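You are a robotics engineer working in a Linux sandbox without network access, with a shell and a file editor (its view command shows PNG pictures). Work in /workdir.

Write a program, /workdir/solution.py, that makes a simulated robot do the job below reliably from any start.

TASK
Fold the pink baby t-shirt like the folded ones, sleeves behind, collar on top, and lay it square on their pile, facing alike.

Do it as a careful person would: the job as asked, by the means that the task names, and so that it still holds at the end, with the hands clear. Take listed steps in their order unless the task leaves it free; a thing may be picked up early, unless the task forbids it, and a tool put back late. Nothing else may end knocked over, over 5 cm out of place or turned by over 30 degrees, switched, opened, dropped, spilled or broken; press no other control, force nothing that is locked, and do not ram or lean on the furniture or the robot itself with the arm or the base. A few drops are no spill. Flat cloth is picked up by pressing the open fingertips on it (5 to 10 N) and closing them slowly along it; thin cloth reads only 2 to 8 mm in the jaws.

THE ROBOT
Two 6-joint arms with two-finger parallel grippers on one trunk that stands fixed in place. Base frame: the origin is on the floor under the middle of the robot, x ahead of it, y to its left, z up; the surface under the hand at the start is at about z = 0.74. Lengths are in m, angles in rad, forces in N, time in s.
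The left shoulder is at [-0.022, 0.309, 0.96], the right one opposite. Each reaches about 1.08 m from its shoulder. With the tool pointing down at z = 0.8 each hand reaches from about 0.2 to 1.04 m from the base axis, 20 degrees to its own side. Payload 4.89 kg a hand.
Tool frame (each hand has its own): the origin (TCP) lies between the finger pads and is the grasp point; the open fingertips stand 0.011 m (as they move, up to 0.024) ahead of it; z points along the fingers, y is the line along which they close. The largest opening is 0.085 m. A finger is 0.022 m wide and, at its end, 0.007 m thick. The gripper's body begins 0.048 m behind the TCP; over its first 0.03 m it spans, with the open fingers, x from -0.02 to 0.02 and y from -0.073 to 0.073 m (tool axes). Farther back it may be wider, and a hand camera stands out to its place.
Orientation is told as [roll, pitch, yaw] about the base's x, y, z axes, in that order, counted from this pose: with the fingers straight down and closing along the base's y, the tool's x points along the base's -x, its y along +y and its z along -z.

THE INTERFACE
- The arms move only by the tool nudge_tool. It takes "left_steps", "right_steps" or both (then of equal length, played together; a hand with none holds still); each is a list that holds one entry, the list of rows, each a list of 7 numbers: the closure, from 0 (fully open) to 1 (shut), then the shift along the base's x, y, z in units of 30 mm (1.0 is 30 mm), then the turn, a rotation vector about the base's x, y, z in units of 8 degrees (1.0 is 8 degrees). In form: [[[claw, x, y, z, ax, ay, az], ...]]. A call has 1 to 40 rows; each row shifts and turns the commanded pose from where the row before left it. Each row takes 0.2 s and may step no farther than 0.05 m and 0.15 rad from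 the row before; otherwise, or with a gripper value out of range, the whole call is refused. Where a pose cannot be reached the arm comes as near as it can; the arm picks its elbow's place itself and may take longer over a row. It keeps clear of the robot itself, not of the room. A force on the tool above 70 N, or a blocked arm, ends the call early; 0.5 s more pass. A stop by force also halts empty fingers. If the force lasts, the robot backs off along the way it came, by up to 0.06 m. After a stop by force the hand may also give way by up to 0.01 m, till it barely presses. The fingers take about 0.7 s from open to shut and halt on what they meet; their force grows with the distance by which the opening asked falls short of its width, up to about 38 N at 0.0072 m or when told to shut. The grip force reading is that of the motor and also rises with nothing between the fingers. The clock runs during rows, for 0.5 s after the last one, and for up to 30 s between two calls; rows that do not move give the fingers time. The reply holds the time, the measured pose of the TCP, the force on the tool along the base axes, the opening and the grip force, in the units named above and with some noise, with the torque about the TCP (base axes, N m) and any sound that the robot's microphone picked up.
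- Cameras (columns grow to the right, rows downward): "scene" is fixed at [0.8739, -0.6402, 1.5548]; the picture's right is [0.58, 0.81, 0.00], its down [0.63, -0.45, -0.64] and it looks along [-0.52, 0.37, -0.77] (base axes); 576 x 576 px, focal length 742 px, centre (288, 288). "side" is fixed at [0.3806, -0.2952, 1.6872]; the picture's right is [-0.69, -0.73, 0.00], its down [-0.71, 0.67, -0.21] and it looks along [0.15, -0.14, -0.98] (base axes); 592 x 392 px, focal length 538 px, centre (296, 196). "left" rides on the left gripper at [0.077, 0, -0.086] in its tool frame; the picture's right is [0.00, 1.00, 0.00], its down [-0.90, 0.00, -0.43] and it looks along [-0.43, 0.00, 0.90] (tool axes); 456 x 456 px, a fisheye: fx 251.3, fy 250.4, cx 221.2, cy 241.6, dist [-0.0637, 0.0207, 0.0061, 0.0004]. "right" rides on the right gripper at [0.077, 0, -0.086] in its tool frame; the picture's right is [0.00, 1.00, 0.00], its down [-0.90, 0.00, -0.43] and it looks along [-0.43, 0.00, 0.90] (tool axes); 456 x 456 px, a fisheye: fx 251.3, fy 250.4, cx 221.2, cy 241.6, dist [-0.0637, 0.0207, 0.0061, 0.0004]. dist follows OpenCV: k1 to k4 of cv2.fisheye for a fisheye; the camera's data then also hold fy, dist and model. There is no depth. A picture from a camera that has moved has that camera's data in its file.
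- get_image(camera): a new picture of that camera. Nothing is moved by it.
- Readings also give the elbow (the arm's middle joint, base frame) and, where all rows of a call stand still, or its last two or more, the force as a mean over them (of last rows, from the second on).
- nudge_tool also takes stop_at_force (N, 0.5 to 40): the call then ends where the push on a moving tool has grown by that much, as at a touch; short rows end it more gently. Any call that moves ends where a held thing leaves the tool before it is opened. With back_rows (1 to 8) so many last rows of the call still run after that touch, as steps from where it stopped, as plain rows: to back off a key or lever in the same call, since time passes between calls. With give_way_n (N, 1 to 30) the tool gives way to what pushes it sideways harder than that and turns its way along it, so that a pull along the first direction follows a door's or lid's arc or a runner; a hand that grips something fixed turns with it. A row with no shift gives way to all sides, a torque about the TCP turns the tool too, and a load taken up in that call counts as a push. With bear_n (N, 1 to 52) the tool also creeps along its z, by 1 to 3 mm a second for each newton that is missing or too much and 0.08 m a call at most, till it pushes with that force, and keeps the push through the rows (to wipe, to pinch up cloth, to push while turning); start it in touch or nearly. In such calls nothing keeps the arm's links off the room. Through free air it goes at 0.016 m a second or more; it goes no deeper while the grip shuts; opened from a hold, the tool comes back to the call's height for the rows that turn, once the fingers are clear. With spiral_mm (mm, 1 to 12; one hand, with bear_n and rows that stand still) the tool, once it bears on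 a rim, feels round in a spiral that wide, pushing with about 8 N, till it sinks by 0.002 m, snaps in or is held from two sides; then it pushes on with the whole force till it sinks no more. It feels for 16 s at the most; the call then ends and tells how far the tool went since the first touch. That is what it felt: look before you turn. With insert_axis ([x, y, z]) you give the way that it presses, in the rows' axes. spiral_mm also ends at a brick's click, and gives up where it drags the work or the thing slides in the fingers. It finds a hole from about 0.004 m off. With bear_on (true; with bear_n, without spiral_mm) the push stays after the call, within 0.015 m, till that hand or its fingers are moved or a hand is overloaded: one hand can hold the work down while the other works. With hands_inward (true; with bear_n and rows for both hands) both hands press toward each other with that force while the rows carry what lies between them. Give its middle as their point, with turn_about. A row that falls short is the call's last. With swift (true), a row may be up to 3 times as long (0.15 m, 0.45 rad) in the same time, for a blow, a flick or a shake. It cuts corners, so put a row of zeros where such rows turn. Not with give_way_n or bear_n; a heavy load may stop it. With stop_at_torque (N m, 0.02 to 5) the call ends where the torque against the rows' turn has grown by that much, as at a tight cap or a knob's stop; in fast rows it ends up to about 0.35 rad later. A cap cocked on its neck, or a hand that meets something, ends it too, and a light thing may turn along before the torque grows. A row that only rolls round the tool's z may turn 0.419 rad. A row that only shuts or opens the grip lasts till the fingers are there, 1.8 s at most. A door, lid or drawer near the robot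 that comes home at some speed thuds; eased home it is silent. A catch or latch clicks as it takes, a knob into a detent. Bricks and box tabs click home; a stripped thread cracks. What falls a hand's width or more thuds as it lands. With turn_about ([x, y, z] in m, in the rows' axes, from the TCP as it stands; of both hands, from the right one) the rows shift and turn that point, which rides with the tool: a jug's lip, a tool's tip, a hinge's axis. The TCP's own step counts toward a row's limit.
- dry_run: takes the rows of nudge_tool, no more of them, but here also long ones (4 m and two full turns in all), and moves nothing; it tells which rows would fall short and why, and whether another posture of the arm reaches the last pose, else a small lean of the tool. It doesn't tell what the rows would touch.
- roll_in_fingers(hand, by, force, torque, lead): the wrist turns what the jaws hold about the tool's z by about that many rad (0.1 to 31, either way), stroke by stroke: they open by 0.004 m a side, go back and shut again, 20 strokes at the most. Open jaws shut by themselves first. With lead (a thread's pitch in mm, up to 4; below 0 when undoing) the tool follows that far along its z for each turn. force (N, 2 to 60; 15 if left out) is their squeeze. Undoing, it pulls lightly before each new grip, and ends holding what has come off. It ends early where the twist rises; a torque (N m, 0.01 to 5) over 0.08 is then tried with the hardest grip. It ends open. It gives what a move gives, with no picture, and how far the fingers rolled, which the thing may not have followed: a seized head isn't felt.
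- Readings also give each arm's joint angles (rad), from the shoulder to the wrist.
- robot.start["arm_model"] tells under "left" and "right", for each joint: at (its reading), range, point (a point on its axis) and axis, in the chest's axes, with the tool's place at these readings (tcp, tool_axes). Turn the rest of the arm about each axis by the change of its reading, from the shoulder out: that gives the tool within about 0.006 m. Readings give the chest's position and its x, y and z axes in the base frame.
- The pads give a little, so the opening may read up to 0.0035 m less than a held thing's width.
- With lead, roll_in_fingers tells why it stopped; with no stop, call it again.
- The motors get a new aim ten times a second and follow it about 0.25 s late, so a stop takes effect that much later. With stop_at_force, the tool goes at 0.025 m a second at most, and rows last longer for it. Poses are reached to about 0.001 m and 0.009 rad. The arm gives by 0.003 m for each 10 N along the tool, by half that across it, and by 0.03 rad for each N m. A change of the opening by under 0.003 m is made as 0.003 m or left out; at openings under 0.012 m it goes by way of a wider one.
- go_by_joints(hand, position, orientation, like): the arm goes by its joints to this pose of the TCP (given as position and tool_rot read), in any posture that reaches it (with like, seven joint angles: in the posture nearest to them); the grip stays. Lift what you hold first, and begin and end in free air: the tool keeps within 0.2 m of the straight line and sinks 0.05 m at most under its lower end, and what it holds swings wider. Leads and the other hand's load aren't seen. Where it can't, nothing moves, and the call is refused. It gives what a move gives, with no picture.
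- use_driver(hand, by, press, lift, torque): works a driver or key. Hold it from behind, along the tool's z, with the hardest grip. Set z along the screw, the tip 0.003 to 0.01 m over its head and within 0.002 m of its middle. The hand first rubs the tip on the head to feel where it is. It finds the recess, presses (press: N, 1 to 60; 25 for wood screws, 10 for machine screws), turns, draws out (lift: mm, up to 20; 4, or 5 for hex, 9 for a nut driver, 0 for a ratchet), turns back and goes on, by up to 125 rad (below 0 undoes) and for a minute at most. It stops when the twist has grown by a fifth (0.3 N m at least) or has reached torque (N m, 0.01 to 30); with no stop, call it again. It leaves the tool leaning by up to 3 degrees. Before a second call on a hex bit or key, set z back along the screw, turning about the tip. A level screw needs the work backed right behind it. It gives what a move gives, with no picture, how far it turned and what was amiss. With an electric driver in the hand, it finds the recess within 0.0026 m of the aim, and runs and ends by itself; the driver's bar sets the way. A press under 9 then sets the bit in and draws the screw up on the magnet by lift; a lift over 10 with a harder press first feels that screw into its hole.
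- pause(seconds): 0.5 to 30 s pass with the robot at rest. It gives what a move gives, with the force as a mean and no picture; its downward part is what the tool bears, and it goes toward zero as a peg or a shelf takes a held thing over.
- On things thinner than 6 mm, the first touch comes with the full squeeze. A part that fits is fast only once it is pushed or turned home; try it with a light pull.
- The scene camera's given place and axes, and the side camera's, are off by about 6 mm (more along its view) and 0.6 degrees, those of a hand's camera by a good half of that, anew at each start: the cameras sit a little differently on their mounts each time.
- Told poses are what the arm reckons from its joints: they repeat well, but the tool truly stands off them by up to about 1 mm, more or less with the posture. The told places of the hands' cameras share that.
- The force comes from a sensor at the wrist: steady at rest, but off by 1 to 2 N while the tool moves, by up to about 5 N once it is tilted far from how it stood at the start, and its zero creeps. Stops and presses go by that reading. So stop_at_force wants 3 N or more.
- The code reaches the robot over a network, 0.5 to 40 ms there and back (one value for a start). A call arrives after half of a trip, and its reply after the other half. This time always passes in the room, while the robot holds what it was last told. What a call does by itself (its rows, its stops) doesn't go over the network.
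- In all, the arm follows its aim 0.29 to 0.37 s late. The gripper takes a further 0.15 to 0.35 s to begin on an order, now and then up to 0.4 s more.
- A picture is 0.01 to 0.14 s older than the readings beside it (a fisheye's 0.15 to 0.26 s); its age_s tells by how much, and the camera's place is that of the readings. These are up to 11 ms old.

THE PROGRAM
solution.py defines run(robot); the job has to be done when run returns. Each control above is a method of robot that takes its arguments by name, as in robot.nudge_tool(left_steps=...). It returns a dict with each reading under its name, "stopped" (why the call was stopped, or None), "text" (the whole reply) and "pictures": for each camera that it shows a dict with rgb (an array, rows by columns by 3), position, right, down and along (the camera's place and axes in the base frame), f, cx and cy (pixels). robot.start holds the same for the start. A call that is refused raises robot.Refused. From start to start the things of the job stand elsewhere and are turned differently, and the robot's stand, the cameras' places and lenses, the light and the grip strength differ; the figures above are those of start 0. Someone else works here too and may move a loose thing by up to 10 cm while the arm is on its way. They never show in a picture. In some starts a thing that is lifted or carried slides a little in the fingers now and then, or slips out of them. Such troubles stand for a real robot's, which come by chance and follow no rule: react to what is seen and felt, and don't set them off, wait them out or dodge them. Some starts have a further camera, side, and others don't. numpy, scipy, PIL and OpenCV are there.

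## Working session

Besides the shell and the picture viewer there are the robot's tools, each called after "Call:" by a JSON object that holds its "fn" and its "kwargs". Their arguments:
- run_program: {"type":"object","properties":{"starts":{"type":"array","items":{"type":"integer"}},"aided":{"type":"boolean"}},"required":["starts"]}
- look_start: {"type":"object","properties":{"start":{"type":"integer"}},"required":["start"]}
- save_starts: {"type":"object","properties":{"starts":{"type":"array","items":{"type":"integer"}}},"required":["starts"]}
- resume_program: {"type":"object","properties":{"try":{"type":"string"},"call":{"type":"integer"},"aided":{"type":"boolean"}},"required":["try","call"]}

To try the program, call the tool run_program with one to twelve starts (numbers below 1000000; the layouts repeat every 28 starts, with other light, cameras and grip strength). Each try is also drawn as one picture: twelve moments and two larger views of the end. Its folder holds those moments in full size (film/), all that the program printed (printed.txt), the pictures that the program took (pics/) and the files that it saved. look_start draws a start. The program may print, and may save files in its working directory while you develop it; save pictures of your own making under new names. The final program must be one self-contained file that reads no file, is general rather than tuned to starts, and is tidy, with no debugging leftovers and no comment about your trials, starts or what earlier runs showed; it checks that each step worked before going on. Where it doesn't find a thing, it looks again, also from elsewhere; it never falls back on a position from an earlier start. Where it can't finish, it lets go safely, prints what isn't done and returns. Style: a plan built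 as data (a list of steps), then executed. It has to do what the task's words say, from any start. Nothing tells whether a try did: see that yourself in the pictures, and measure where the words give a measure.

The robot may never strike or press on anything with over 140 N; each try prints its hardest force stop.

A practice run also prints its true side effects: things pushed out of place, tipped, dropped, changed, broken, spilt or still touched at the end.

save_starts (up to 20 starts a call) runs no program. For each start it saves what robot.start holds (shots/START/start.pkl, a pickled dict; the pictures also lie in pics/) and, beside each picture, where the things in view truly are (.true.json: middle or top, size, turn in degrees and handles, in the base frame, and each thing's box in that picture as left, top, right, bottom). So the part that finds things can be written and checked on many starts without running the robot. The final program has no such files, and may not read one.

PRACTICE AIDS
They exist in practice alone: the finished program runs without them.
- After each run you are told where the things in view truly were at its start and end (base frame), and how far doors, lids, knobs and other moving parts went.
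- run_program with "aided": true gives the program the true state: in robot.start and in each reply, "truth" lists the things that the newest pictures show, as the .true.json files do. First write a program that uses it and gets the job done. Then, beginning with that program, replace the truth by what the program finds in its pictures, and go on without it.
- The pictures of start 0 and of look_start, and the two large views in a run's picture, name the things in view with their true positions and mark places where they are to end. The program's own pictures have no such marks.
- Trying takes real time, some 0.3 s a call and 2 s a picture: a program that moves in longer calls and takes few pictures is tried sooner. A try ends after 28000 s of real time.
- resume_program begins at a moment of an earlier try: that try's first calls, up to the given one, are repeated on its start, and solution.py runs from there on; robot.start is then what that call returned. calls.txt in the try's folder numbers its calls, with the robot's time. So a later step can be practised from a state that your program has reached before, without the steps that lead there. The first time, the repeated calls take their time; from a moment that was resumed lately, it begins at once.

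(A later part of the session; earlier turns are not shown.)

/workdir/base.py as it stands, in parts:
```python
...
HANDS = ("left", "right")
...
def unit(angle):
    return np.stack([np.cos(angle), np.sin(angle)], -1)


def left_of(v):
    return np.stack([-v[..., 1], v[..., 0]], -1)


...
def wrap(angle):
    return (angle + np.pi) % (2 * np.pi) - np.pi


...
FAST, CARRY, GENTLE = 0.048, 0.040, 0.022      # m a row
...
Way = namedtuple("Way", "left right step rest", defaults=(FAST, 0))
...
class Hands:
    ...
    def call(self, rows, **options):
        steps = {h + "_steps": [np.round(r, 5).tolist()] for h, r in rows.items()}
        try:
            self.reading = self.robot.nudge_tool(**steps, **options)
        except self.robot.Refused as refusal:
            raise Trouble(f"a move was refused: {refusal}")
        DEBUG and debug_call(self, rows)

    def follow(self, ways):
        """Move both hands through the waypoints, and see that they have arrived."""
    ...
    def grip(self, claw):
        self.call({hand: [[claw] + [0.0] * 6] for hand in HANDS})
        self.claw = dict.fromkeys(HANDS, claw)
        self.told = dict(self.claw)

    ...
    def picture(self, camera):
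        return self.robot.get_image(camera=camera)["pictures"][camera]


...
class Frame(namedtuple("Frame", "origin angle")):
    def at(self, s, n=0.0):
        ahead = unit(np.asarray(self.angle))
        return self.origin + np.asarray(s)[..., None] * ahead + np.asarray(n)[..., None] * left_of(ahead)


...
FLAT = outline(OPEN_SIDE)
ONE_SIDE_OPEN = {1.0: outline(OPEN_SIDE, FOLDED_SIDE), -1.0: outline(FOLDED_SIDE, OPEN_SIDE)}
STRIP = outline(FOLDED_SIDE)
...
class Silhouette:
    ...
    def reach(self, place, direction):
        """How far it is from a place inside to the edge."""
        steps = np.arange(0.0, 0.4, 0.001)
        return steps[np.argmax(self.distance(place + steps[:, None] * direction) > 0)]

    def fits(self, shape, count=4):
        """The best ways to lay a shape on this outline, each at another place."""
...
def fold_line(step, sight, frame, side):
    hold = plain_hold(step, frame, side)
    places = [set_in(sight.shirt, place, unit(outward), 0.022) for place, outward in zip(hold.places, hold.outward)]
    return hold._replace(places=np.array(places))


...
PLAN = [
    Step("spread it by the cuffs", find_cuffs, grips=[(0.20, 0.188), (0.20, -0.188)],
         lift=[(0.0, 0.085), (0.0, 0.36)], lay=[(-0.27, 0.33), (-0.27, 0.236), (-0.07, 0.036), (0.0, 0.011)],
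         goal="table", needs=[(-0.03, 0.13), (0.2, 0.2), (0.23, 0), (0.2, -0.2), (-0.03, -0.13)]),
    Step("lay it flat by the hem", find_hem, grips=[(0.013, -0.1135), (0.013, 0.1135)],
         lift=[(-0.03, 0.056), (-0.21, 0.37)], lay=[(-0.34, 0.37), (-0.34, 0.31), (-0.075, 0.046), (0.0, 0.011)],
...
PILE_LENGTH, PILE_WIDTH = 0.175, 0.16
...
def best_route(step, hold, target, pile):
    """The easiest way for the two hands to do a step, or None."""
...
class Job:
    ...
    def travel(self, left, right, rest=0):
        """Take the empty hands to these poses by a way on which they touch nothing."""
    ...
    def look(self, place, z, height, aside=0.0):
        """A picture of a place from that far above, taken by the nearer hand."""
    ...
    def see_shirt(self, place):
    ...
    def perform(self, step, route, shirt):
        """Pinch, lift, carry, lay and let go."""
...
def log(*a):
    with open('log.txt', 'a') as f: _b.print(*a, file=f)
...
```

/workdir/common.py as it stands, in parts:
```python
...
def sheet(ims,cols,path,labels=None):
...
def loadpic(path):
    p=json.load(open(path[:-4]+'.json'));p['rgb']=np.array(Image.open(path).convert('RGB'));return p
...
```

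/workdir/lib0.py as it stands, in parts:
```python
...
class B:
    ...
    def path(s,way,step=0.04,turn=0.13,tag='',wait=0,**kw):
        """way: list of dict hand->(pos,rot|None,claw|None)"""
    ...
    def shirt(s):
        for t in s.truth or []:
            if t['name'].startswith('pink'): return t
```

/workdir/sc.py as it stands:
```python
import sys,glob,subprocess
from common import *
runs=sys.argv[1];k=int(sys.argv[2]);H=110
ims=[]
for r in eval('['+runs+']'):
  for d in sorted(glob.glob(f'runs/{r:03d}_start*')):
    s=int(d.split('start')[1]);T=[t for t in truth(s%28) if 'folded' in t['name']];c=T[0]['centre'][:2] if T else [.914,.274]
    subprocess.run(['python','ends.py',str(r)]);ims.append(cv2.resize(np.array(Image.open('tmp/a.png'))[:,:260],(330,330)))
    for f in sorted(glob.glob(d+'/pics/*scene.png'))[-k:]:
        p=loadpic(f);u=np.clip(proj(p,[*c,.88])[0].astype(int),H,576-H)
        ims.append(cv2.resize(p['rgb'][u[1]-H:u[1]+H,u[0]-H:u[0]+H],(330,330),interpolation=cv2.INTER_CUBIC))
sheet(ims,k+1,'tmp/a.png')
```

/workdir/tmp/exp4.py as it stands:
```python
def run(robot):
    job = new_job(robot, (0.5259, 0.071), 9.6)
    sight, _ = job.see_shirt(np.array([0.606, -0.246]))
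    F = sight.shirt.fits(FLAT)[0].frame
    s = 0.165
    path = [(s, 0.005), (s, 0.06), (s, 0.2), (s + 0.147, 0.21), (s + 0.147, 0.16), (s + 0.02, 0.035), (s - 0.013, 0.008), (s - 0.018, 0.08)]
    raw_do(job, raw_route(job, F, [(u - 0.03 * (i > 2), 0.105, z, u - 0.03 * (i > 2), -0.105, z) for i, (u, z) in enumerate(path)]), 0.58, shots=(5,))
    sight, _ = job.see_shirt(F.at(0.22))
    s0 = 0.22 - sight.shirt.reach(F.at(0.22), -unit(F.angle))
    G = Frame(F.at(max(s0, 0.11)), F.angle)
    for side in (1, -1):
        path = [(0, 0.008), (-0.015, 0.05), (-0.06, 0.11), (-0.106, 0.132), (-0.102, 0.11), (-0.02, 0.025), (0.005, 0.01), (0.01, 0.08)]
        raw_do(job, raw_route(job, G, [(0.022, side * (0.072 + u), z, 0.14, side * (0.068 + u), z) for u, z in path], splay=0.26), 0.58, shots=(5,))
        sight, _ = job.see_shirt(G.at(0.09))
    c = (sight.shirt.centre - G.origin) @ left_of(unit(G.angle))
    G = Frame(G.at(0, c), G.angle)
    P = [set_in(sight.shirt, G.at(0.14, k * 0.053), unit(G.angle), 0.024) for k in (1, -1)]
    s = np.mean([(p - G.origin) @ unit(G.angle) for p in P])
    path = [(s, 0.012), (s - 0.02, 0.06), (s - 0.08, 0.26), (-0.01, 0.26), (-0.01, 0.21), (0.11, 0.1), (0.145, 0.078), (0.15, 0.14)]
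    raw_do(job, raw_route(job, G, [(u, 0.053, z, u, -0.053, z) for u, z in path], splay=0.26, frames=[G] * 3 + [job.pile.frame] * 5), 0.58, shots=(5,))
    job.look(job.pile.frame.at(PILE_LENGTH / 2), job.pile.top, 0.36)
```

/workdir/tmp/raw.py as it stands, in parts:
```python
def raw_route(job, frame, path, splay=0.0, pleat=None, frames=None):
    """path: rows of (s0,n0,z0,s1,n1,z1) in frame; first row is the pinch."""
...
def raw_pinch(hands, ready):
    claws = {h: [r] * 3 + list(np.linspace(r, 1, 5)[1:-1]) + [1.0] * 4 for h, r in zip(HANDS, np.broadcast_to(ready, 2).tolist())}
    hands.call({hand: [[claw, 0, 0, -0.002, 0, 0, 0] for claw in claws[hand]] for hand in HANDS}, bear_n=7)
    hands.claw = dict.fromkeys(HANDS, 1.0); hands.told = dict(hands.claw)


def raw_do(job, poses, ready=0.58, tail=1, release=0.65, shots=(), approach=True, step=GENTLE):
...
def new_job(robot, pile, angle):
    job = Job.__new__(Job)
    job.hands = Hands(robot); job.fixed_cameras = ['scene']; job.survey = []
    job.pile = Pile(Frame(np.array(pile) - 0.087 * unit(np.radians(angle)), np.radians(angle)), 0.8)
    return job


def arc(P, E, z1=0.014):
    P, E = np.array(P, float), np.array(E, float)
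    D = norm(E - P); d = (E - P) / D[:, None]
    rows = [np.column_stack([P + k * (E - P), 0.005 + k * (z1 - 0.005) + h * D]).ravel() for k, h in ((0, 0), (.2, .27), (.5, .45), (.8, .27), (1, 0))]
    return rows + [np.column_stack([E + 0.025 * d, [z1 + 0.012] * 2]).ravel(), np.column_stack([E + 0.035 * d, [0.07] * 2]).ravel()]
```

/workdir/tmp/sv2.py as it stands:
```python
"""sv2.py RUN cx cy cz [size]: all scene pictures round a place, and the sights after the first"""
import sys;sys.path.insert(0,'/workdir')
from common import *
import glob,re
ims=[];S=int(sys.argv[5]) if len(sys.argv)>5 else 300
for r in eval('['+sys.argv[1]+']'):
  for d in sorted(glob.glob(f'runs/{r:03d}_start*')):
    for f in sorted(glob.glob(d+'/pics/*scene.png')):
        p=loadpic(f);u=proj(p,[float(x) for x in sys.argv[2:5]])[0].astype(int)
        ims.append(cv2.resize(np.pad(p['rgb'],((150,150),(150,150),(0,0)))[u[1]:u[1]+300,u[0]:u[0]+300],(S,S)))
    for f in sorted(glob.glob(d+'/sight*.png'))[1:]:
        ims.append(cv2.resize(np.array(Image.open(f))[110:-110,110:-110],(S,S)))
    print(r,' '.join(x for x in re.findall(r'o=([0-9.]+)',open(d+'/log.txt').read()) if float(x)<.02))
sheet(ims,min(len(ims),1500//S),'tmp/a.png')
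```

View /workdir/tmp/a.png

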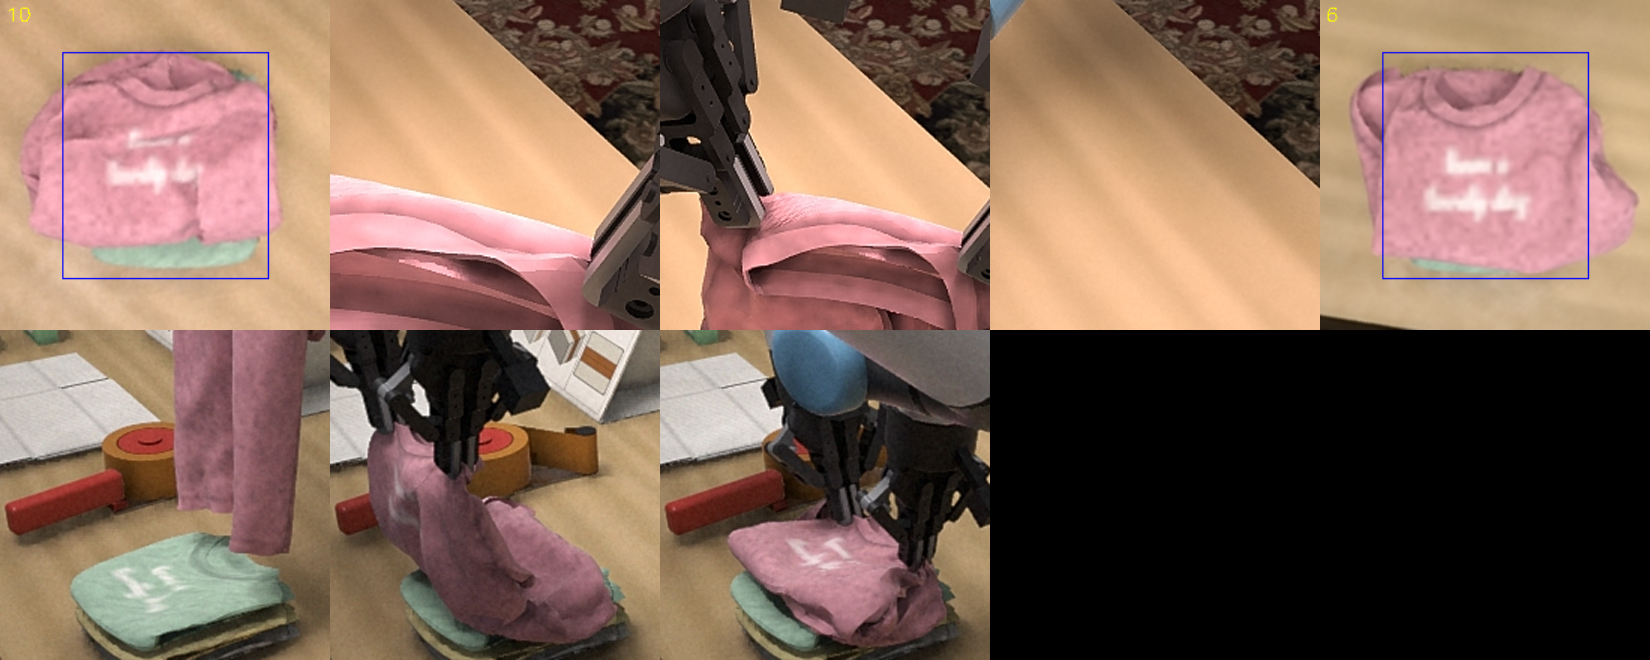

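```bash
cd /workdir && python ends.py 13,14,15,16; cp tmp/a.png tmp/b.png; for r in 014 015 016 019 020 024; do d=$(ls -d runs/${r}_start*); echo "=== $d"; awk '/^def run\(robot\)/{c++} c==2' $d/solution.py | cut -c1-220; done | head -80; python sc.py 14,15 2
```

```text
6 s -109 66 n -107 94 n@-.07 (-86, 71) @0 (-102, 91) @.04 (-106, 88)
7 s -93 86 n -88 125 n@-.07 (-61, 89) @0 (-73, 115) @.04 (-87, 125)
10 s -99 82 n -110 87 n@-.07 (-88, 69) @0 (-107, 82) @.04 (-110, 86)
12 s -101 73 n -96 105 n@-.07 (-87, 77) @0 (-96, 99) @.04 (-92, 105)
22 s -100 66 n -98 100 n@-.07 (-71, 80) @0 (-95, 97) @.04 (-98, 98)
6 s -112 66 n -104 113 n@-.07 (-78, 71) @0 (-99, 103) @.04 (-102, 91)
12 s -115 64 n -89 91 n@-.07 (-80, 82) @0 (-87, 89) @.04 (-83, 83)
10 s -112 67 n -104 92 n@-.07 (-92, 78) @0 (-102, 89) @.04 (-90, 69)
=== runs/014_start6
def run(robot):
    KEY = {118.9: (6, (0.528, 0.073)), 129.4: (10, (0.724, 0.047)), 123.9: (12, (0.617, -0.096)), 130.7: (22, (0.872, 0.314)), 112.3: (7, (0.914, 0.274)), 131.7: (21, (0.76, -0.039))}
    start, pile = KEY[round(robot.start['time_s'], 1)]
    n, splay = VAR[start]
    PLAN[4] = PLAN[4]._replace(grips=[(0.165, -n), (0.165, n)], splay=splay, lay=[(-0.147, 0.21), (-0.147, 0.16), (-0.02, 0.035), (0.013, 0.015)])
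    job = Job.__new__(Job)
    job.hands = Hands(robot); job.fixed_cameras = ['scene']; job.survey = []; job.pile = None
    here = job.hands.pose('right')[:2] - [0.04, 0.01]
    job.pile = job.search("the pile", plainly_green, job.see_pile, np.array(pile))
    sight = job.search("the shirt", plainly_pink, job.see_shirt, here)
    step = PLAN[4]
    route, target = choose_route(4, step.find(step, sight), None, job.pile)
    try:
        job.perform(step, route, sight.shirt)
    except Trouble as t:
        log(t); return
    job.look(job.pile.frame.at(PILE_LENGTH / 2), job.pile.top, 0.36)
VAR = {6: (0.020, 0.45), 12: (0.030, 0.40), 10: (0.040, 0.33), 22: (0.030, 0.40)}
=== runs/015_start12
def run(robot):
    KEY = {118.9: (6, (0.528, 0.073)), 129.4: (10, (0.724, 0.047)), 123.9: (12, (0.617, -0.096)), 130.7: (22, (0.872, 0.314)), 112.3: (7, (0.914, 0.274)), 131.7: (21, (0.76, -0.039))}
    start, pile = KEY[round(robot.start['time_s'], 1)]
    n, splay = VAR[start]
    PLAN[4] = PLAN[4]._replace(grips=[(0.165, -n), (0.165, n)], splay=splay, lay=[(-0.147, 0.21), (-0.147, 0.16), (-0.02, 0.035), (0.013, 0.015)])
    job = Job.__new__(Job)
    job.hands = Hands(robot); job.fixed_cameras = ['scene']; job.survey = []; job.pile = None
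    here = job.hands.pose('right')[:2] - [0.04, 0.01]
    job.pile = job.search("the pile", plainly_green, job.see_pile, np.array(pile))
    sight = job.search("the shirt", plainly_pink, job.see_shirt, here)
    step = PLAN[4]
    route, target = choose_route(4, step.find(step, sight), None, job.pile)
    try:
        job.perform(step, route, sight.shirt)
    except Trouble as t:
        log(t); return
    job.look(job.pile.frame.at(PILE_LENGTH / 2), job.pile.top, 0.36)
VAR = {6: (0.020, 0.45), 12: (0.030, 0.40), 10: (0.040, 0.33), 22: (0.030, 0.40)}
=== runs/016_start10
def run(robot):
    KEY = {118.9: (6, (0.528, 0.073)), 129.4: (10, (0.724, 0.047)), 123.9: (12, (0.617, -0.096)), 130.7: (22, (0.872, 0.314)), 112.3: (7, (0.914, 0.274)), 131.7: (21, (0.76, -0.039))}
    start, pile = KEY[round(robot.start['time_s'], 1)]
    n, splay = VAR[start]
    PLAN[4] = PLAN[4]._replace(grips=[(0.165, -n), (0.165, n)], splay=splay, lay=[(-0.147, 0.21), (-0.147, 0.16), (-0.02, 0.035), (0.013, 0.015)])
    job = Job.__new__(Job)
    job.hands = Hands(robot); job.fixed_cameras = ['scene']; job.survey = []; job.pile = None
    here = job.hands.pose('right')[:2] - [0.04, 0.01]
    job.pile = job.search("the pile", plainly_green, job.see_pile, np.array(pile))
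    sight = job.search("the shirt", plainly_pink, job.see_shirt, here)
    step = PLAN[4]
    route, target = choose_route(4, step.find(step, sight), None, job.pile)
    try:
        job.perform(step, route, sight.shirt)
    except Trouble as t:
        log(t); return
    job.look(job.pile.frame.at(PILE_LENGTH / 2), job.pile.top, 0.36)
VAR = {6: (0.020, 0.45), 12: (0.030, 0.40), 10: (0.040, 0.33), 22: (0.030, 0.40)}
=== runs/019_start6
def run(robot):
    job = new_job(robot, (0.528, 0.073), 10)
    sight, _ = job.see_shirt(np.array([0.606, -0.246]))
    F = sight.shirt.fits(FLAT)[0].frame
    for side, ready, n in ((1, 0.72, 0.119), (-1, 0.72, 0.127)):
        P = np.array([(0.018, n), (0.232, 0.180)]); E = P * [1, -1] + [0, 2 * 0.068 + 0.02]
        poses = raw_route(job, F, arc(P * [1, side], E * [1, side]), pleat=(np.pi, 0 if side > 0 else -1.5))
        raw_do(job, poses, ready, tail=2, release=0.7)
        sight, _ = job.see_shirt(F.at(0.17))
        fit = sight.shirt.fits(ONE_SIDE_OPEN[-1] if side > 0 else STRIP)[0]
        log(fit, F)
        if abs(wrap(fit.frame.angle - F.angle)) < 0.2: F = fit.frame
    P = np.array([(0.014, 0.05), (0.014, -0.05)]); E = P * [0, 1] + [0.315, 0]
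    raw_do(job, raw_route(job, F, arc(P, E, 0.018), splay=0.26), 0.72, tail=2, release=0.7)
    sight, _ = job.see_shirt(F.at(0.25))
    P = [set_in(sight.shirt, F.at(0.305, k * 0.053), unit(F.angle), 0.024) for k in (1, -1)]
    s = np.mean([(p - F.origin) @ unit(F.angle) for p in P])
    path = [(s, 0.012), (s - 0.02, 0.06), (s - 0.10, 0.2), (s - 0.05, 0.2), (s - 0.05, 0.15), (s - 0.17, 0.04), (s - 0.205, 0.016), (s - 0.225, 0.03), (s - 0.235, 0.08)]
    raw_do(job, raw_route(job, F, [(u, 0.053, z, u, -0.053, z) for u, z in path], splay=0.26), 0.58, tail=2, shots=(6,))
    job.see_shirt(F.at(s - 0.13))
=== runs/020_start6
def run(robot):
6 s -112 66 n -104 113 n@-.07 (-78, 71) @0 (-99, 103) @.04 (-102, 91)
12 s -115 64 n -89 91 n@-.07 (-80, 82) @0 (-87, 89) @.04 (-83, 83)
```

View /workdir/tmp/b.png

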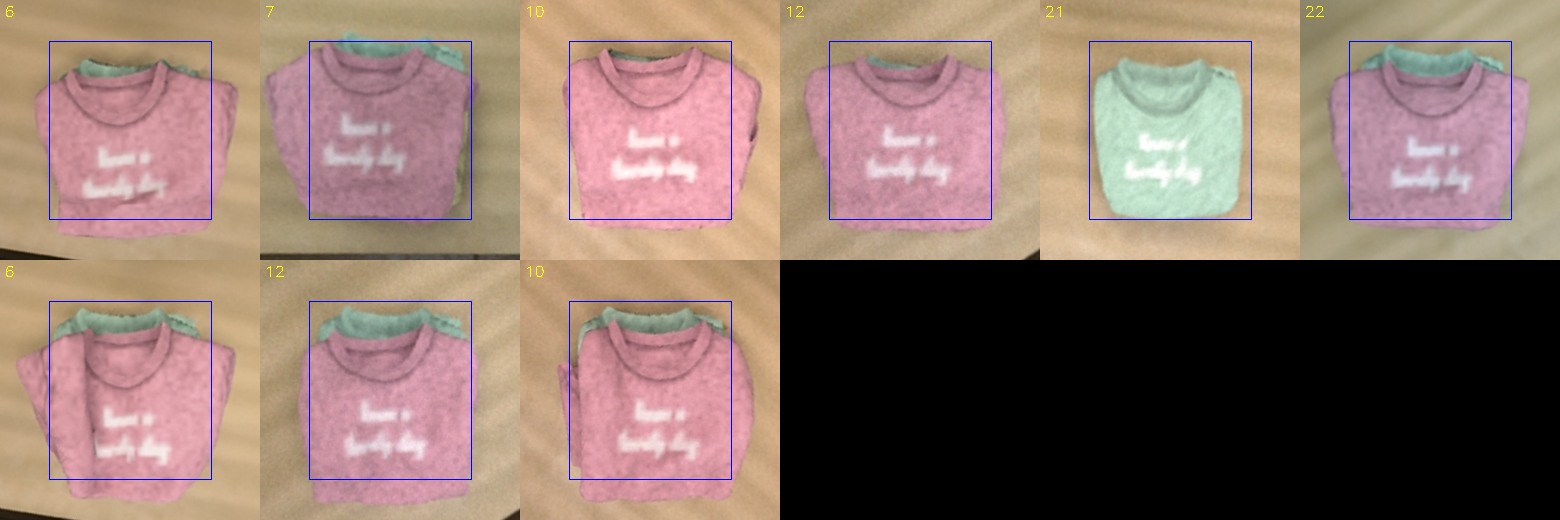

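```bash
cd /workdir && cat > tmp/exp10.py <<'E'


def slide_pinch(hands, ready, shift):
    """shift: xy shift spread over the closing rows"""
    claws = [ready] * 3 + list(np.linspace(ready, 1, 6)[1:]) + [1.0] * 3
    w = [0] * 3 + [0.2] * 5 + [0] * 3
    hands.call({hand: [[c, k * shift[0] / 0.03, k * shift[1] / 0.03, -0.002, 0, 0, 0] for c, k in zip(claws, w)] for hand in HANDS}, bear_n=7)
    hands.claw = dict.fromkeys(HANDS, 1.0); hands.told = dict(hands.claw)


def sides(job):
    sight, _ = job.see_shirt(np.array([0.606, -0.246]))
    F = sight.shirt.fits(FLAT)[0].frame
    step = PLAN[2]._replace(grips=[(0.022, 0.076), (0.305, 0.072)])
    hold = fold_line(step, sight, F, 1.0)
    hold = hold._replace(ends=hold.ends * [1, -1], sense=-1.0)
    G = Frame(np.array([0.66, -0.385]), np.radians(112))
    route = best_route(step, hold, G, job.pile)
    job.perform(step, route, sight.shirt)
    sight, _ = job.see_shirt(G.at(0.17))
    fit = sight.shirt.fits(ONE_SIDE_OPEN[1])[0]
    F = fit.frame if not FAKE else G
    log(fit)
    P = np.array([(0.018, 0.122), (0.235, 0.182)])
    if not FAKE:
        P[0, 1] = 0.1 + sight.shirt.reach(F.at(0.018, 0.1), left_of(unit(F.angle))) - 0.010
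        P[1, 1] = 0.1 + sight.shirt.reach(F.at(0.235, 0.1), left_of(unit(F.angle))) - 0.016
    log(P)
    E = P * [1, -1] + [[0, 2 * 0.076 + 0.024], [0, 2 * 0.076 + 0.036]]
    raw_do(job, raw_route(job, F, arc(P, E), pleat=(np.pi, 0)), 0.58, tail=2, release=0.65)
    return F


def finish(job, F):
    hands = job.hands
    sight, _ = job.see_shirt(F.at(0.17))
    if not FAKE: F = sight.shirt.fits(STRIP)[0].frame
    n = np.array([N, -N])
    e = np.array([0.29 + sight.shirt.reach(F.at(0.29, k), unit(F.angle)) for k in n]) if not FAKE else np.array([.335, .335])
    h = np.array([0.05 - sight.shirt.reach(F.at(0.05, k), -unit(F.angle)) for k in n]) if not FAKE else np.zeros(2)
    log('edges', e, h)
    P = np.column_stack([h + 0.013, n]); E = np.column_stack([e - END, n])
    rows = arc(P, E, 0.016)[:-2]
    Q = np.column_stack([e - INSET, n])
    rows += [np.column_stack([Q + [u, 0], [z, z]]).ravel() for u, z in [(0, 0.014), (-0.02, 0.06), (-0.10, 0.22)]]
    G = Frame(job.pile.frame.at(0.172), job.pile.frame.angle + np.pi)
    lay = [(0.17, 0.27), (0.17, 0.22), (0.05, 0.105), (0.022, 0.082), (0.010, 0.080), (-0.05, 0.080), (-0.055, 0.14)]
    rows += [np.column_stack([[u] * 2, n, [z, z]]).ravel() for u, z in lay]
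    poses = raw_route(job, F, rows, splay=0.26, frames=[F] * 8 + [G] * len(lay))
    hands.claw = dict.fromkeys(HANDS, 0.6)
    job.travel(*poses[0])
    hands.follow([Way(*poses[1], GENTLE)])
    raw_pinch(hands, 0.6)
    hands.follow([Way(*p, GENTLE) for p in poses[2:6]])
    hands.grip(READY2)
    hands.follow([Way(*poses[6], GENTLE, 1)])
    for name in ('scene', 'left', 'right'): hands.picture(name)
    slide_pinch(hands, READY2, -SLIDE * unit(F.angle))
    hands.follow([Way(*p, GENTLE) for p in poses[7:9]]); hands.picture('scene')
    hands.follow([Way(*poses[9], CARRY, 2)]); hands.picture('scene')
    hands.follow([Way(*p, GENTLE) for p in poses[10:13]])
    hands.picture('scene')
    hands.claw = dict.fromkeys(HANDS, 0.6)
    hands.follow([Way(*poses[12], GENTLE, 1), Way(*poses[13], 0.004, 2)])
    for name in ('scene', 'left', 'right'): hands.picture(name)
    hands.follow([Way(*p, 0.012) for p in poses[14:]])
    job.look(job.pile.frame.at(PILE_LENGTH / 2), job.pile.top, 0.36)


def run(robot):
    global FAKE
    FAKE = type(robot).__name__ == 'Fake'
    job = new_job(robot, (0.528, 0.073), 10)
    if FAKE: job.lies_as_seen = lambda *a: True
    F = sides(job) if robot.start['time_s'] < 80 else Frame(np.array([0.66, -0.385]), np.radians(112))
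    finish(job, F)
N, END, INSET, READY2, SLIDE = 0.060, 0.036, 0.024, 0.52, 0.004
E
cat base.py tmp/raw.py tmp/exp10.py > solution.py && cd tmp && python fake2.py runs/023_start6/pics/043_right.png 67.3; cut -c1-200 log.txt
```

```text
   call 9 rows t=67.3 wall=0 | l [0.42, 0.42, 1.05, 0.0, 0.0, 0.0] F=[0.0, 0.0, 0.0] o=0.085 | r [0.651, -0.232, 1.08, 0.309, 0.0, 0.0] F=[0.0, 0.0, 0.0] o=0.085 
SIGHT 1 centre [ 0.605 -0.246] area 0.0918 white 0.00176 hem 5.2 (0.518 -0.392 61) flat 6.4 (0.518 -0.392 61)
   call 16 rows t=67.3 wall=0 | l [0.603, -0.093, 0.81, -2.097, 0.0, 0.0] F=[0.0, 0.0, 0.0] o=0.0357 | r [0.462, -0.336, 0.81, 1.044, 0.0, 0.0] F=[0.0, 0.0, 0.0] o=0.0357 
   call 3 rows t=67.3 wall=0 | l [0.603, -0.093, 0.745, -2.097, 0.0, 0.0] F=[0.0, 0.0, 0.0] o=0.0357 | r [0.462, -0.336, 0.745, 1.044, 0.0, -0.0] F=[0.0, 0.0, 0.0] o=0.0357 
   call 10 rows t=67.3 wall=0 | l [0.603, -0.093, 0.744, -2.097, 0.0, 0.0] F=[0.0, 0.0, 0.0] o=0.003 | r [0.462, -0.336, 0.744, 1.044, 0.0, -0.0] F=[0.0, 0.0, 0.0] o=0.003 
   call 22 rows t=67.3 wall=0 | l [0.419, -0.157, 1.03, -1.173, -0.0, -0.0] F=[0.0, 0.0, 0.0] o=0.003 | r [0.528, -0.417, 1.03, 1.969, 0.0, -0.0] F=[0.0, 0.0, 0.0] o=0.003 
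   call 19 rows t=67.3 wall=0 | l [0.613, -0.076, 0.746, -1.173, 0.0, 0.0] F=[0.0, 0.0, 0.0] o=0.003 | r [0.722, -0.336, 0.746, 1.969, 0.0, -0.0] F=[0.0, 0.0, 0.0] o=0.003 
   call 1 rows t=67.3 wall=0 | l [0.613, -0.076, 0.746, -1.173, 0.0, 0.0] F=[0.0, 0.0, 0.0] o=0.02975 | r [0.722, -0.336, 0.746, 1.969, 0.0, -0.0] F=[0.0, 0.0, 0.0] o=0.02975 
   call 2 rows t=67.3 wall=0 | l [0.617, -0.074, 0.82, -1.173, -0.0, -0.0] F=[0.0, 0.0, 0.0] o=0.02975 | r [0.727, -0.334, 0.82, 1.969, 0.0, -0.0] F=[0.0, 0.0, 0.0] o=0.02975 
   call 15 rows t=67.3 wall=0 | l [0.42, 0.42, 1.05, -0.0, 0.0, -0.0] F=[0.0, 0.0, 0.0] o=0.085 | r [0.641, -0.211, 1.08, 0.345, -0.0, -0.0] F=[0.0, 0.0, 0.0] o=0.085 
SIGHT 2 centre [ 0.605 -0.247] area 0.0917 white 0.00175 hem 5.1 (0.518 -0.392 61) flat 6.3 (0.518 -0.392 61)
Fit(frame=Frame(origin=array([ 0.656, -0.088]), angle=np.float64(-2.175547132668465)), misfit=np.float64(0.0430909073650837))
[[0.018 0.122]
 [0.235 0.182]]
   call 15 rows t=67.3 wall=1 | l [0.403, -0.235, 0.81, -1.187, -0.0, -0.0] F=[0.0, 0.0, 0.0] o=0.0357 | r [0.54, -0.414, 0.81, 1.955, 0.0, -0.0] F=[0.0, 0.0, 0.0] o=0.0357 
   call 3 rows t=67.3 wall=1 | l [0.403, -0.235, 0.745, -1.187, -0.0, -0.0] F=[0.0, 0.0, 0.0] o=0.0357 | r [0.54, -0.414, 0.745, 1.955, 0.0, -0.0] F=[0.0, 0.0, 0.0] o=0.0357 
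   call 10 rows t=67.3 wall=1 | l [0.403, -0.235, 0.744, -1.187, -0.0, -0.0] F=[0.0, 0.0, 0.0] o=0.003 | r [0.54, -0.414, 0.744, 1.955, 0.0, -0.0] F=[0.0, 0.0, 0.0] o=0.003 
   call 12 rows t=67.3 wall=1 | l [0.566, -0.169, 0.754, -1.187, -0.0, -0.0] F=[0.0, 0.0, 0.0] o=0.003 | r [0.603, -0.389, 0.754, 1.955, 0.0, -0.0] F=[0.0, 0.0, 0.0] o=0.003 
   call 1 rows t=67.3 wall=1 | l [0.566, -0.169, 0.754, -1.187, -0.0, -0.0] F=[0.0, 0.0, 0.0] o=0.02975 | r [0.603, -0.389, 0.754, 1.955, 0.0, -0.0] F=[0.0, 0.0, 0.0] o=0.02975 
   call 5 rows t=67.3 wall=1 | l [0.599, -0.156, 0.81, -1.187, -0.0, -0.0] F=[0.0, 0.0, 0.0] o=0.02975 | r [0.636, -0.375, 0.81, 1.955, 0.0, -0.0] F=[0.0, 0.0, 0.0] o=0.02975 
   call 16 rows t=67.3 wall=1 | l [0.42, 0.42, 1.05, -0.0, 0.0, -0.0] F=[0.0, 0.0, 0.0] o=0.085 | r [0.641, -0.211, 1.08, 0.345, -0.0, -0.0] F=[0.0, 0.0, 0.0] o=0.085 
SIGHT 3 centre [ 0.605 -0.247] area 0.0917 white 0.00175 hem 5.1 (0.518 -0.392 61) flat 6.3 (0.518 -0.392 61)
edges [0.335 0.335] [0. 0.]Traceback (most recent call last):
  File "/workdir/tmp/fake2.py", line 21, in <module>
    g={'__name__':'x'};exec(open('../solution.py').read(),g);g['run'](Fake());print('ok')
                                                             ~~~~~~~~^^^^^^^^
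  File "<string>", line 1066, in run
  File "<string>", line 1039, in finish
  File "<string>", line 955, in raw_route
ValueError: min() iterable argument is empty
```

```bash
cd /workdir && ls runs | tail -4 && diff tmp/raw.py tmp/rawd.py; cat base.py tmp/rawd.py tmp/exp10.py > solution.py && cd tmp && python fake2.py runs/023_start6/pics/043_right.png 100 2>&1 | tail -30 | cut -c1-250; tail -30 log.txt | cut -c1-250
```

```text
026_start6
027_start6
028_start12
029_start6
20a21
>                 log('opt',order,sp,(1000*arm_gap(l.poses, r.poses)).astype(int))
57a59,65
> _ic = is_clear
> def is_clear(hand, poses, pile):
>     ok = _ic(hand, poses, pile)
>     if not ok and len(poses) < 14:
>         st=posture(hand,poses);c,rad=arm_balls(hand,poses);g=np.full(c.shape[:-1],TABLE_Z);g[off_pile(pile,c[...,:2])<rad+.01]=pile.top
>         log(hand,'spare',(st.spare*1000).astype(int),'roll %.1f %.1f'%(st.roll.min(),st.roll.max()),'gnd',((c[...,2]-rad-g).min(-1)*1000).astype(int))
>     return ok
Traceback (most recent call last):
  File "/workdir/tmp/fake2.py", line 21, in <module>
    g={'__name__':'x'};exec(open('../solution.py').read(),g);g['run'](Fake());print('ok')
                                                             ~~~~~~~~^^^^^^^^
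  File "<string>", line 1074, in run
  File "<string>", line 1047, in finish
  File "<string>", line 956, in raw_route
ValueError: min() iterable argument is empty
   call 9 rows t=100.0 wall=0 | l [0.42, 0.42, 1.05, 0.0, 0.0, 0.0] F=[0.0, 0.0, 0.0] o=0.085 | r [0.641, -0.211, 1.08, 0.345, -0.0, -0.0] F=[0.0, 0.0, 0.0] o=0.085 
SIGHT 1 centre [ 0.605 -0.247] area 0.0917 white 0.00175 hem 5.1 (0.518 -0.392 61) flat 6.3 (0.518 -0.392 61)
edges [0.335 0.335] [0. 0.]
```

```bash
cd /workdir && sed -i 's/len(poses) < 14/len(poses) < 20/' tmp/rawd.py && cat base.py tmp/rawd.py tmp/exp10.py > solution.py && cd tmp && python fake2.py runs/023_start6/pics/043_right.png 100 2>&1 | tail -1 | cut -c1-250; tail -30 log.txt | cut -c1-250
```

```text
ValueError: min() iterable argument is empty
   call 9 rows t=100.0 wall=0 | l [0.42, 0.42, 1.05, 0.0, 0.0, 0.0] F=[0.0, 0.0, 0.0] o=0.085 | r [0.641, -0.211, 1.08, 0.345, -0.0, -0.0] F=[0.0, 0.0, 0.0] o=0.085 
SIGHT 1 centre [ 0.605 -0.247] area 0.0917 white 0.00175 hem 5.1 (0.518 -0.392 61) flat 6.3 (0.518 -0.392 61)
edges [0.335 0.335] [0. 0.]
left spare [-122 -116   23   18   80  141  152  128   18  209  176  210  227  236  288  279] roll -2.3 -1.1 gnd [ 78  13  92 148 100  24  15  68 157 157 157  53  30  28  81 141]
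left spare [-122 -116   23   18   80  141  152  128   18  209  176  210  227  236  288  279] roll 0.9 2.0 gnd [ 78  13  92 148 100  24  15  68 157 157 157  53  30  28  81 141]
right spare [149 139 134 138 122 117 120 122 178 292 269 262 241 231 176 158] roll -3.1 -1.8 gnd [ 78  13  93 148 100  24  22  68 157 157 157  53  30  28  81 141]
left spare [-143 -138   15   17   53  112  122  100   18  169  136  178  197  207  262  281] roll -2.4 -1.2 gnd [ 76  11  90 146  97  22   9  66 157 157 157  51  28  26  75 135]
left spare [-143 -138   15   17   53  112  122  100   18  169  136  178  197  207  262  281] roll 0.8 1.9 gnd [ 76  11  90 146  97  22   9  66 157 157 157  51  28  26  75 135]
right spare [ 99  95  81  81  68  73  76  73 119 264 237 286 264 253 196 179] roll -3.1 -1.7 gnd [ 76  11  91 146  97  22  20  66 157 157 157  51  28  26  75 135]
left spare [-160 -155   23   22   32   89   98   77   22  139  106  156  177  188  245  262] roll -2.5 -1.3 gnd [ 74   9  88 144  95   4   2  64 157 157 157  49  26  24  68 128]
left spare [-160 -155   23   22   32   89   98   77   22  139  106  156  177  188  245  262] roll 0.7 1.8 gnd [ 74   9  88 144  95   4   2  64 157 157 157  49  26  24  68 128]
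right spare [ 67  69  46  41  34  49  53  43  76 241 215 286 278 267 209 194] roll -3.1 -1.7 gnd [ 74   9  89 143  95  20  18  64 157 157 157  49  26  24  68 128]
```

```bash
cd /workdir && python - <<'E'
s=open('tmp/exp10.py').read()
s=s.replace("np.array([0.66, -0.385]), np.radians(112)","np.array([0.525, -0.385]), np.radians(62)")
s=s.replace("G = Frame(job.pile.frame.at(0.172), job.pile.frame.angle + np.pi)","G = Frame(F.at(0.09), F.angle)")
s=s.replace("lay = [(0.17, 0.27), (0.17, 0.22), (0.05, 0.105), (0.022, 0.082), (0.010, 0.080), (-0.05, 0.080), (-0.055, 0.14)]","lay = [(0.17, 0.22), (0.17, 0.16), (0.05, 0.045), (0.022, 0.020), (0.010, 0.017), (-0.05, 0.017), (-0.055, 0.08)]")
s=s.replace("job.look(job.pile.frame.at(PILE_LENGTH / 2), job.pile.top, 0.36)","job.see_shirt(G.at(0.09))")
open('tmp/exp10.py','w').write(s)
E
cat base.py tmp/raw.py tmp/exp10.py > solution.py && cd tmp && python fake2.py runs/023_start6/pics/043_right.png 67.3 2>&1 | tail -3 | cut -c1-250
```

```text
ok
```

Call:
{"fn": "resume_program", "kwargs": {"try": "013_start6", "call": 29}}

```text
start 6: the program ran to its end; ended at 156 s after 46 calls; force stops 0; side effects: none; picture: runs/030_start6/film.png
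truly, at the start (base frame, m): pink baby t-shirt middle [0.664, -0.265, 0.76], its own corners (two of the hem, then the upper outer ends) [[0.606, -0.314, 0.741], [0.663, -0.343, 0.744], [0.724, -0.359, 0.741], [0.584, -0.198, 0.743]], the middle of its top edge [0.695, -0.273, 0.741], 28% lying open; folded baby t-shirt middle [0.528, 0.073, 0.79], turned -81.0 degrees; folded baby t-shirt middle [0.533, 0.071, 0.77], turned -80.0 degrees; folded baby t-shirt middle [0.537, 0.078, 0.75], turned -83.0 degrees
truly, at the end (base frame, m): pink baby t-shirt middle [0.583, -0.243, 0.755], its own corners (two of the hem, then the upper outer ends) [[0.675, -0.207, 0.76], [0.605, -0.178, 0.742], [0.527, -0.196, 0.767], [0.54, -0.204, 0.751]], the middle of its top edge [0.534, -0.209, 0.741], 26% lying open; red tape gun middle [0.589, 0.364, 0.769], turned 10.0 degrees; white shipping carton right bottom flap middle [0.488, 0.57, 0.744], turned to -0.0 degrees (shut 90.0, open 0.0); white shipping carton back bottom flap middle [0.484, 0.6, 0.75], turned to 0.0 degrees (shut 90.0, open 0.0); white shipping carton right wall middle [0.57, 0.57, 0.744], turned to 2.0 degrees (shut 90.0, open 0.0); white shipping carton back wall middle [0.57, 0.6, 0.75], turned to 178.0 degrees (shut 90.0, open 0.0); white shipping carton back top flap middle [0.655, 0.6, 0.75], turned to 0.0 degrees (shut 90.0, open 0.0)
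truly, parts that move: white shipping carton back bottom flap turns from 90 (shut) to 0 (open) degrees: 0 at the start, 0 to 0 on the way, 0 at the end; white shipping carton back wall turns from 90 (shut) to 0 (open) degrees: 178 at the start, 178 to 178 on the way, 178 at the end; white shipping carton right bottom flap turns from 90 (shut) to 0 (open) degrees: -0 at the start, -0 to -0 on the way, -0 at the end; white shipping carton right wall turns from 90 (shut) to 0 (open) degrees: 2 at the start, 2 to 2 on the way, 2 at the end; white shipping carton back top flap turns from 90 (shut) to 0 (open) degrees: 0 at the start, 0 to 0 on the way, 0 at the end
```

```bash
cd /workdir && python tmp/sv2.py 30 .58 -.2 .81; grep -v "^   call" runs/030_start6/log.txt | cut -c1-200; cat runs/030_start6/calls.txt | awk '$1>29' | tr '\n' ';' | sed 's/nudge_tool/n/g; s/get_image/IMG/g'
```

```text
30 0.0036 0.0033 0.0036 0.0033 0.0036 0.0033 0.0053 0.0033 0.0053 0.0033 0.0026 0.0 0.0026 0.0 0.0023 0.0026 0.0023 0.0023 0.0023 0.0023 0.0023 0.0023
SIGHT 1 centre [ 0.605 -0.246] area 0.0917 white 0.00176 hem 5.1 (0.518 -0.391 61) flat 6.3 (0.518 -0.392 61)
   hover left 0.008
   hover right 0.0
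SIGHT 2 centre [ 0.59  -0.232] area 0.0672 white 0.00000 hem 24.4 (0.645 -0.086 -104) oL 8.9 (0.537 -0.391 63) oR 18.1 (0.682 -0.095 -116)
Fit(frame=Frame(origin=array([ 0.53726895, -0.3909916 ]), angle=np.float64(1.0941559034118784)), misfit=np.float64(0.008928048514761028))
[[0.018 0.119]
 [0.235 0.128]]
SIGHT 3 centre [ 0.603 -0.241] area 0.0509 white 0.00000 strip 8.0 (0.681 -0.093 -118)
edges [0.343 0.331] [-0.006  0.006]
SIGHT 4 centre [ 0.589 -0.245] area 0.0244 white 0.00000
30 68.5 s n;31 68.5 s IMG;32 73.0 s n;33 73.0 s IMG;34 73.0 s IMG;35 74.2 s n;36 78.5 s n;37 82.7 s n;38 82.7 s IMG;39 87.1 s n;40 88.5 s n;41 89.5 s n;42 93.5 s n;43 93.5 s IMG;44 97.4 s n;45 98.8 s n;46 102.8 s n;47 104.8 s n;48 104.8 s IMG;49 106.2 s n;50 107.8 s n;51 111.8 s n;52 111.8 s IMG;53 116.7 s n;54 117.9 s n;55 126.1 s n;56 130.7 s n;57 132.1 s n;58 133.1 s n;59 133.2 s IMG;60 133.2 s IMG;61 133.2 s IMG;62 138.2 s n;63 141.2 s n;64 141.2 s IMG;65 142.6 s n;66 142.7 s IMG;67 145.9 s n;68 145.9 s IMG;69 148.1 s n;70 148.1 s IMG;71 148.1 s IMG;72 148.2 s IMG;73 151.2 s n;74 156.0 s n;75 156.0 s IMG;
```

View /workdir/tmp/a.png

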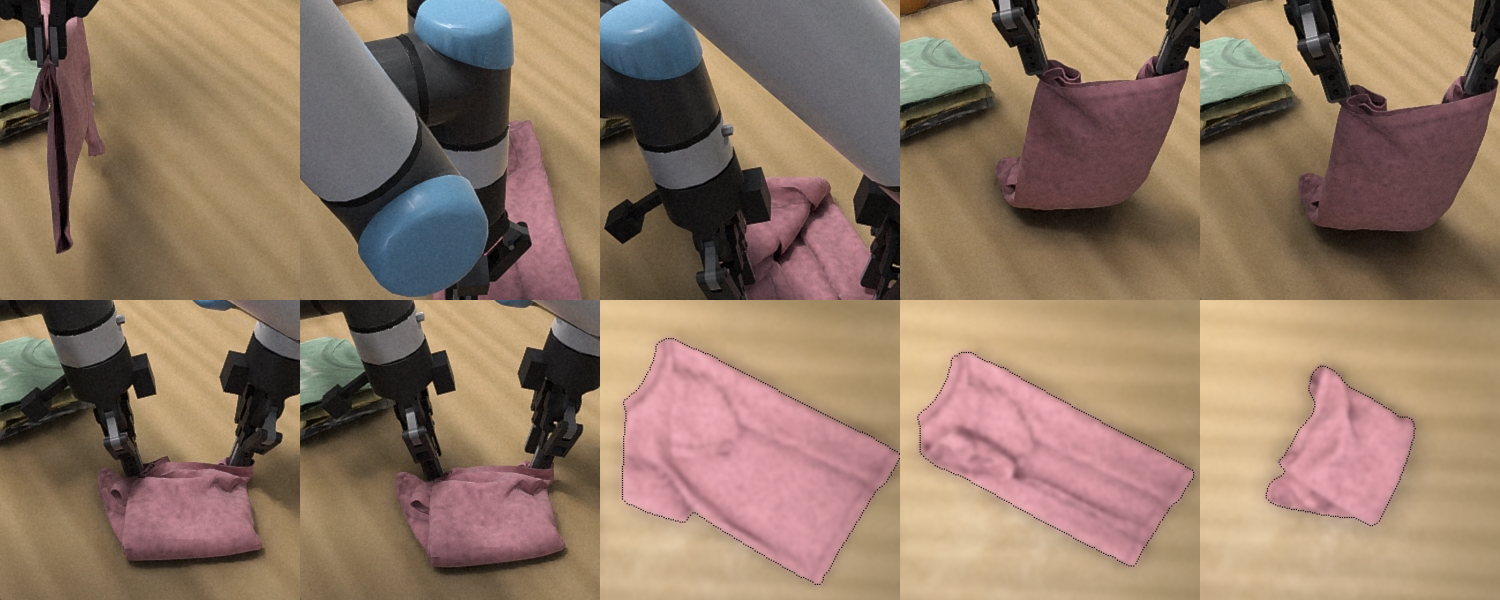

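```bash
cd /workdir && python - <<'E'
s=open('tmp/exp10.py').read()
s=s.replace("if not FAKE: F = sight.shirt.fits(STRIP)[0].frame","if not FAKE: F = [f for f in sight.shirt.fits(STRIP) if abs(wrap(f.frame.angle - F.angle)) < 0.5][0].frame\n    log(F)")
open('tmp/exp10.py','w').write(s)
E
cat base.py tmp/raw.py tmp/exp10.py > solution.py && cd tmp && sed 's/FAKE = type.*/FAKE = False/' ../solution.py > s.py && sed "s#'../solution.py'#'s.py'#" fake2.py > fake3.py && python fake3.py runs/030_start6/pics/$(ls ../runs/030_start6/pics | grep right.png | sed -n 4p) 111.8 2>&1 | tail -3 | cut -c1-250; grep -v "^   call" log.txt | cut -c1-200
```

```text
ok
SIGHT 1 centre [ 0.603 -0.241] area 0.0509 white 0.00000 strip 7.8 (0.681 -0.094 -118)
Frame(origin=array([ 0.524, -0.387]), angle=np.float64(1.0765021818535505))
edges [0.327 0.339] [ 0.002 -0.01 ]
SIGHT 2 centre [ 0.603 -0.241] area 0.0509 white 0.00000 strip 7.5 (0.681 -0.094 -118)
```

Call:
{"fn": "resume_program", "kwargs": {"try": "030_start6", "call": 51}}

```text
start 6: the program ran to its end; ended at 162 s after 25 calls; force stops 0; side effects: none; picture: runs/031_start6/film.png
truly, at the start (base frame, m): pink baby t-shirt middle [0.664, -0.265, 0.76], its own corners (two of the hem, then the upper outer ends) [[0.606, -0.314, 0.741], [0.663, -0.343, 0.744], [0.724, -0.359, 0.741], [0.584, -0.198, 0.743]], the middle of its top edge [0.695, -0.273, 0.741], 28% lying open; folded baby t-shirt middle [0.528, 0.073, 0.79], turned -81.0 degrees; folded baby t-shirt middle [0.533, 0.071, 0.77], turned -80.0 degrees; folded baby t-shirt middle [0.537, 0.078, 0.75], turned -83.0 degrees
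truly, at the end (base frame, m): pink baby t-shirt middle [0.602, -0.218, 0.761], its own corners (two of the hem, then the upper outer ends) [[0.587, -0.324, 0.763], [0.532, -0.282, 0.751], [0.553, -0.206, 0.757], [0.554, -0.195, 0.769]], the middle of its top edge [0.558, -0.224, 0.786], 27% lying open; red tape gun middle [0.589, 0.364, 0.769], turned 10.0 degrees; white shipping carton right bottom flap middle [0.488, 0.57, 0.744], turned to -0.0 degrees (shut 90.0, open 0.0); white shipping carton back bottom flap middle [0.484, 0.6, 0.75], turned to 0.0 degrees (shut 90.0, open 0.0); white shipping carton right wall middle [0.57, 0.57, 0.744], turned to 2.0 degrees (shut 90.0, open 0.0); white shipping carton back wall middle [0.57, 0.6, 0.75], turned to 178.0 degrees (shut 90.0, open 0.0); white shipping carton back top flap middle [0.655, 0.6, 0.75], turned to 0.0 degrees (shut 90.0, open 0.0); folded baby t-shirt middle [0.528, 0.073, 0.79], turned -81.0 degrees
truly, parts that move: white shipping carton back bottom flap turns from 90 (shut) to 0 (open) degrees: 0 at the start, 0 to 0 on the way, 0 at the end; white shipping carton back wall turns from 90 (shut) to 0 (open) degrees: 178 at the start, 178 to 178 on the way, 178 at the end; white shipping carton right bottom flap turns from 90 (shut) to 0 (open) degrees: -0 at the start, -0 to -0 on the way, -0 at the end; white shipping carton right wall turns from 90 (shut) to 0 (open) degrees: 2 at the start, 2 to 2 on the way, 2 at the end; white shipping carton back top flap turns from 90 (shut) to 0 (open) degrees: 0 at the start, 0 to 0 on the way, 0 at the end
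```

```bash
cd /workdir && cat > tmp/hv.py <<'E'
"""hv.py RUN: scene crops round the hands, hand-camera pictures, last sight"""
import sys;sys.path.insert(0,'/workdir')
from common import *
import glob,re
S=int(sys.argv[2]) if len(sys.argv)>2 else 330
d=glob.glob(f'runs/{int(sys.argv[1]):03d}_start*')[0];ims=[]
fs=sorted(glob.glob(d+'/pics/*.png'))
for f in fs[1:]:
    p=loadpic(f);im=p['rgb']
    if 'scene' in f:
        a=im.astype(float)+1;r=np.log(a[...,0]/a[...,1]);b=np.log(a[...,2]/a[...,1])
        m=cv2.blur(((r>.2)&(r<.7)&(b>0)&(b<r)&(a.mean(-1)>45)).astype('f4'),(71,71));v,u=np.unravel_index(m.argmax(),m.shape)
        im=np.pad(im,((110,110),(110,110),(0,0)))[v:v+220,u:u+220]*1.3
    elif f==fs[-1]: im=np.array(Image.open(sorted(glob.glob(d+'/sight*.png'))[-1]))[150:-150,150:-150] if len(glob.glob(d+'/sight*'))>1 else im
    else: im=im[60:400,50:390]
    ims.append(cv2.resize(np.clip(im,0,255).astype('u1'),(S,S),interpolation=cv2.INTER_CUBIC))
print(' '.join(x for x in re.findall(r'o=([0-9.]+)',open(d+'/log.txt').read()) if float(x)<.02))
sheet(ims,min(len(ims),1400//S),'tmp/a.png')
E
python tmp/hv.py 31
```

```text
0.0026 0.0026 0.0026 0.0026 0.0026 0.0063 0.0023 0.004 0.0023 0.004 0.0023 0.004
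```

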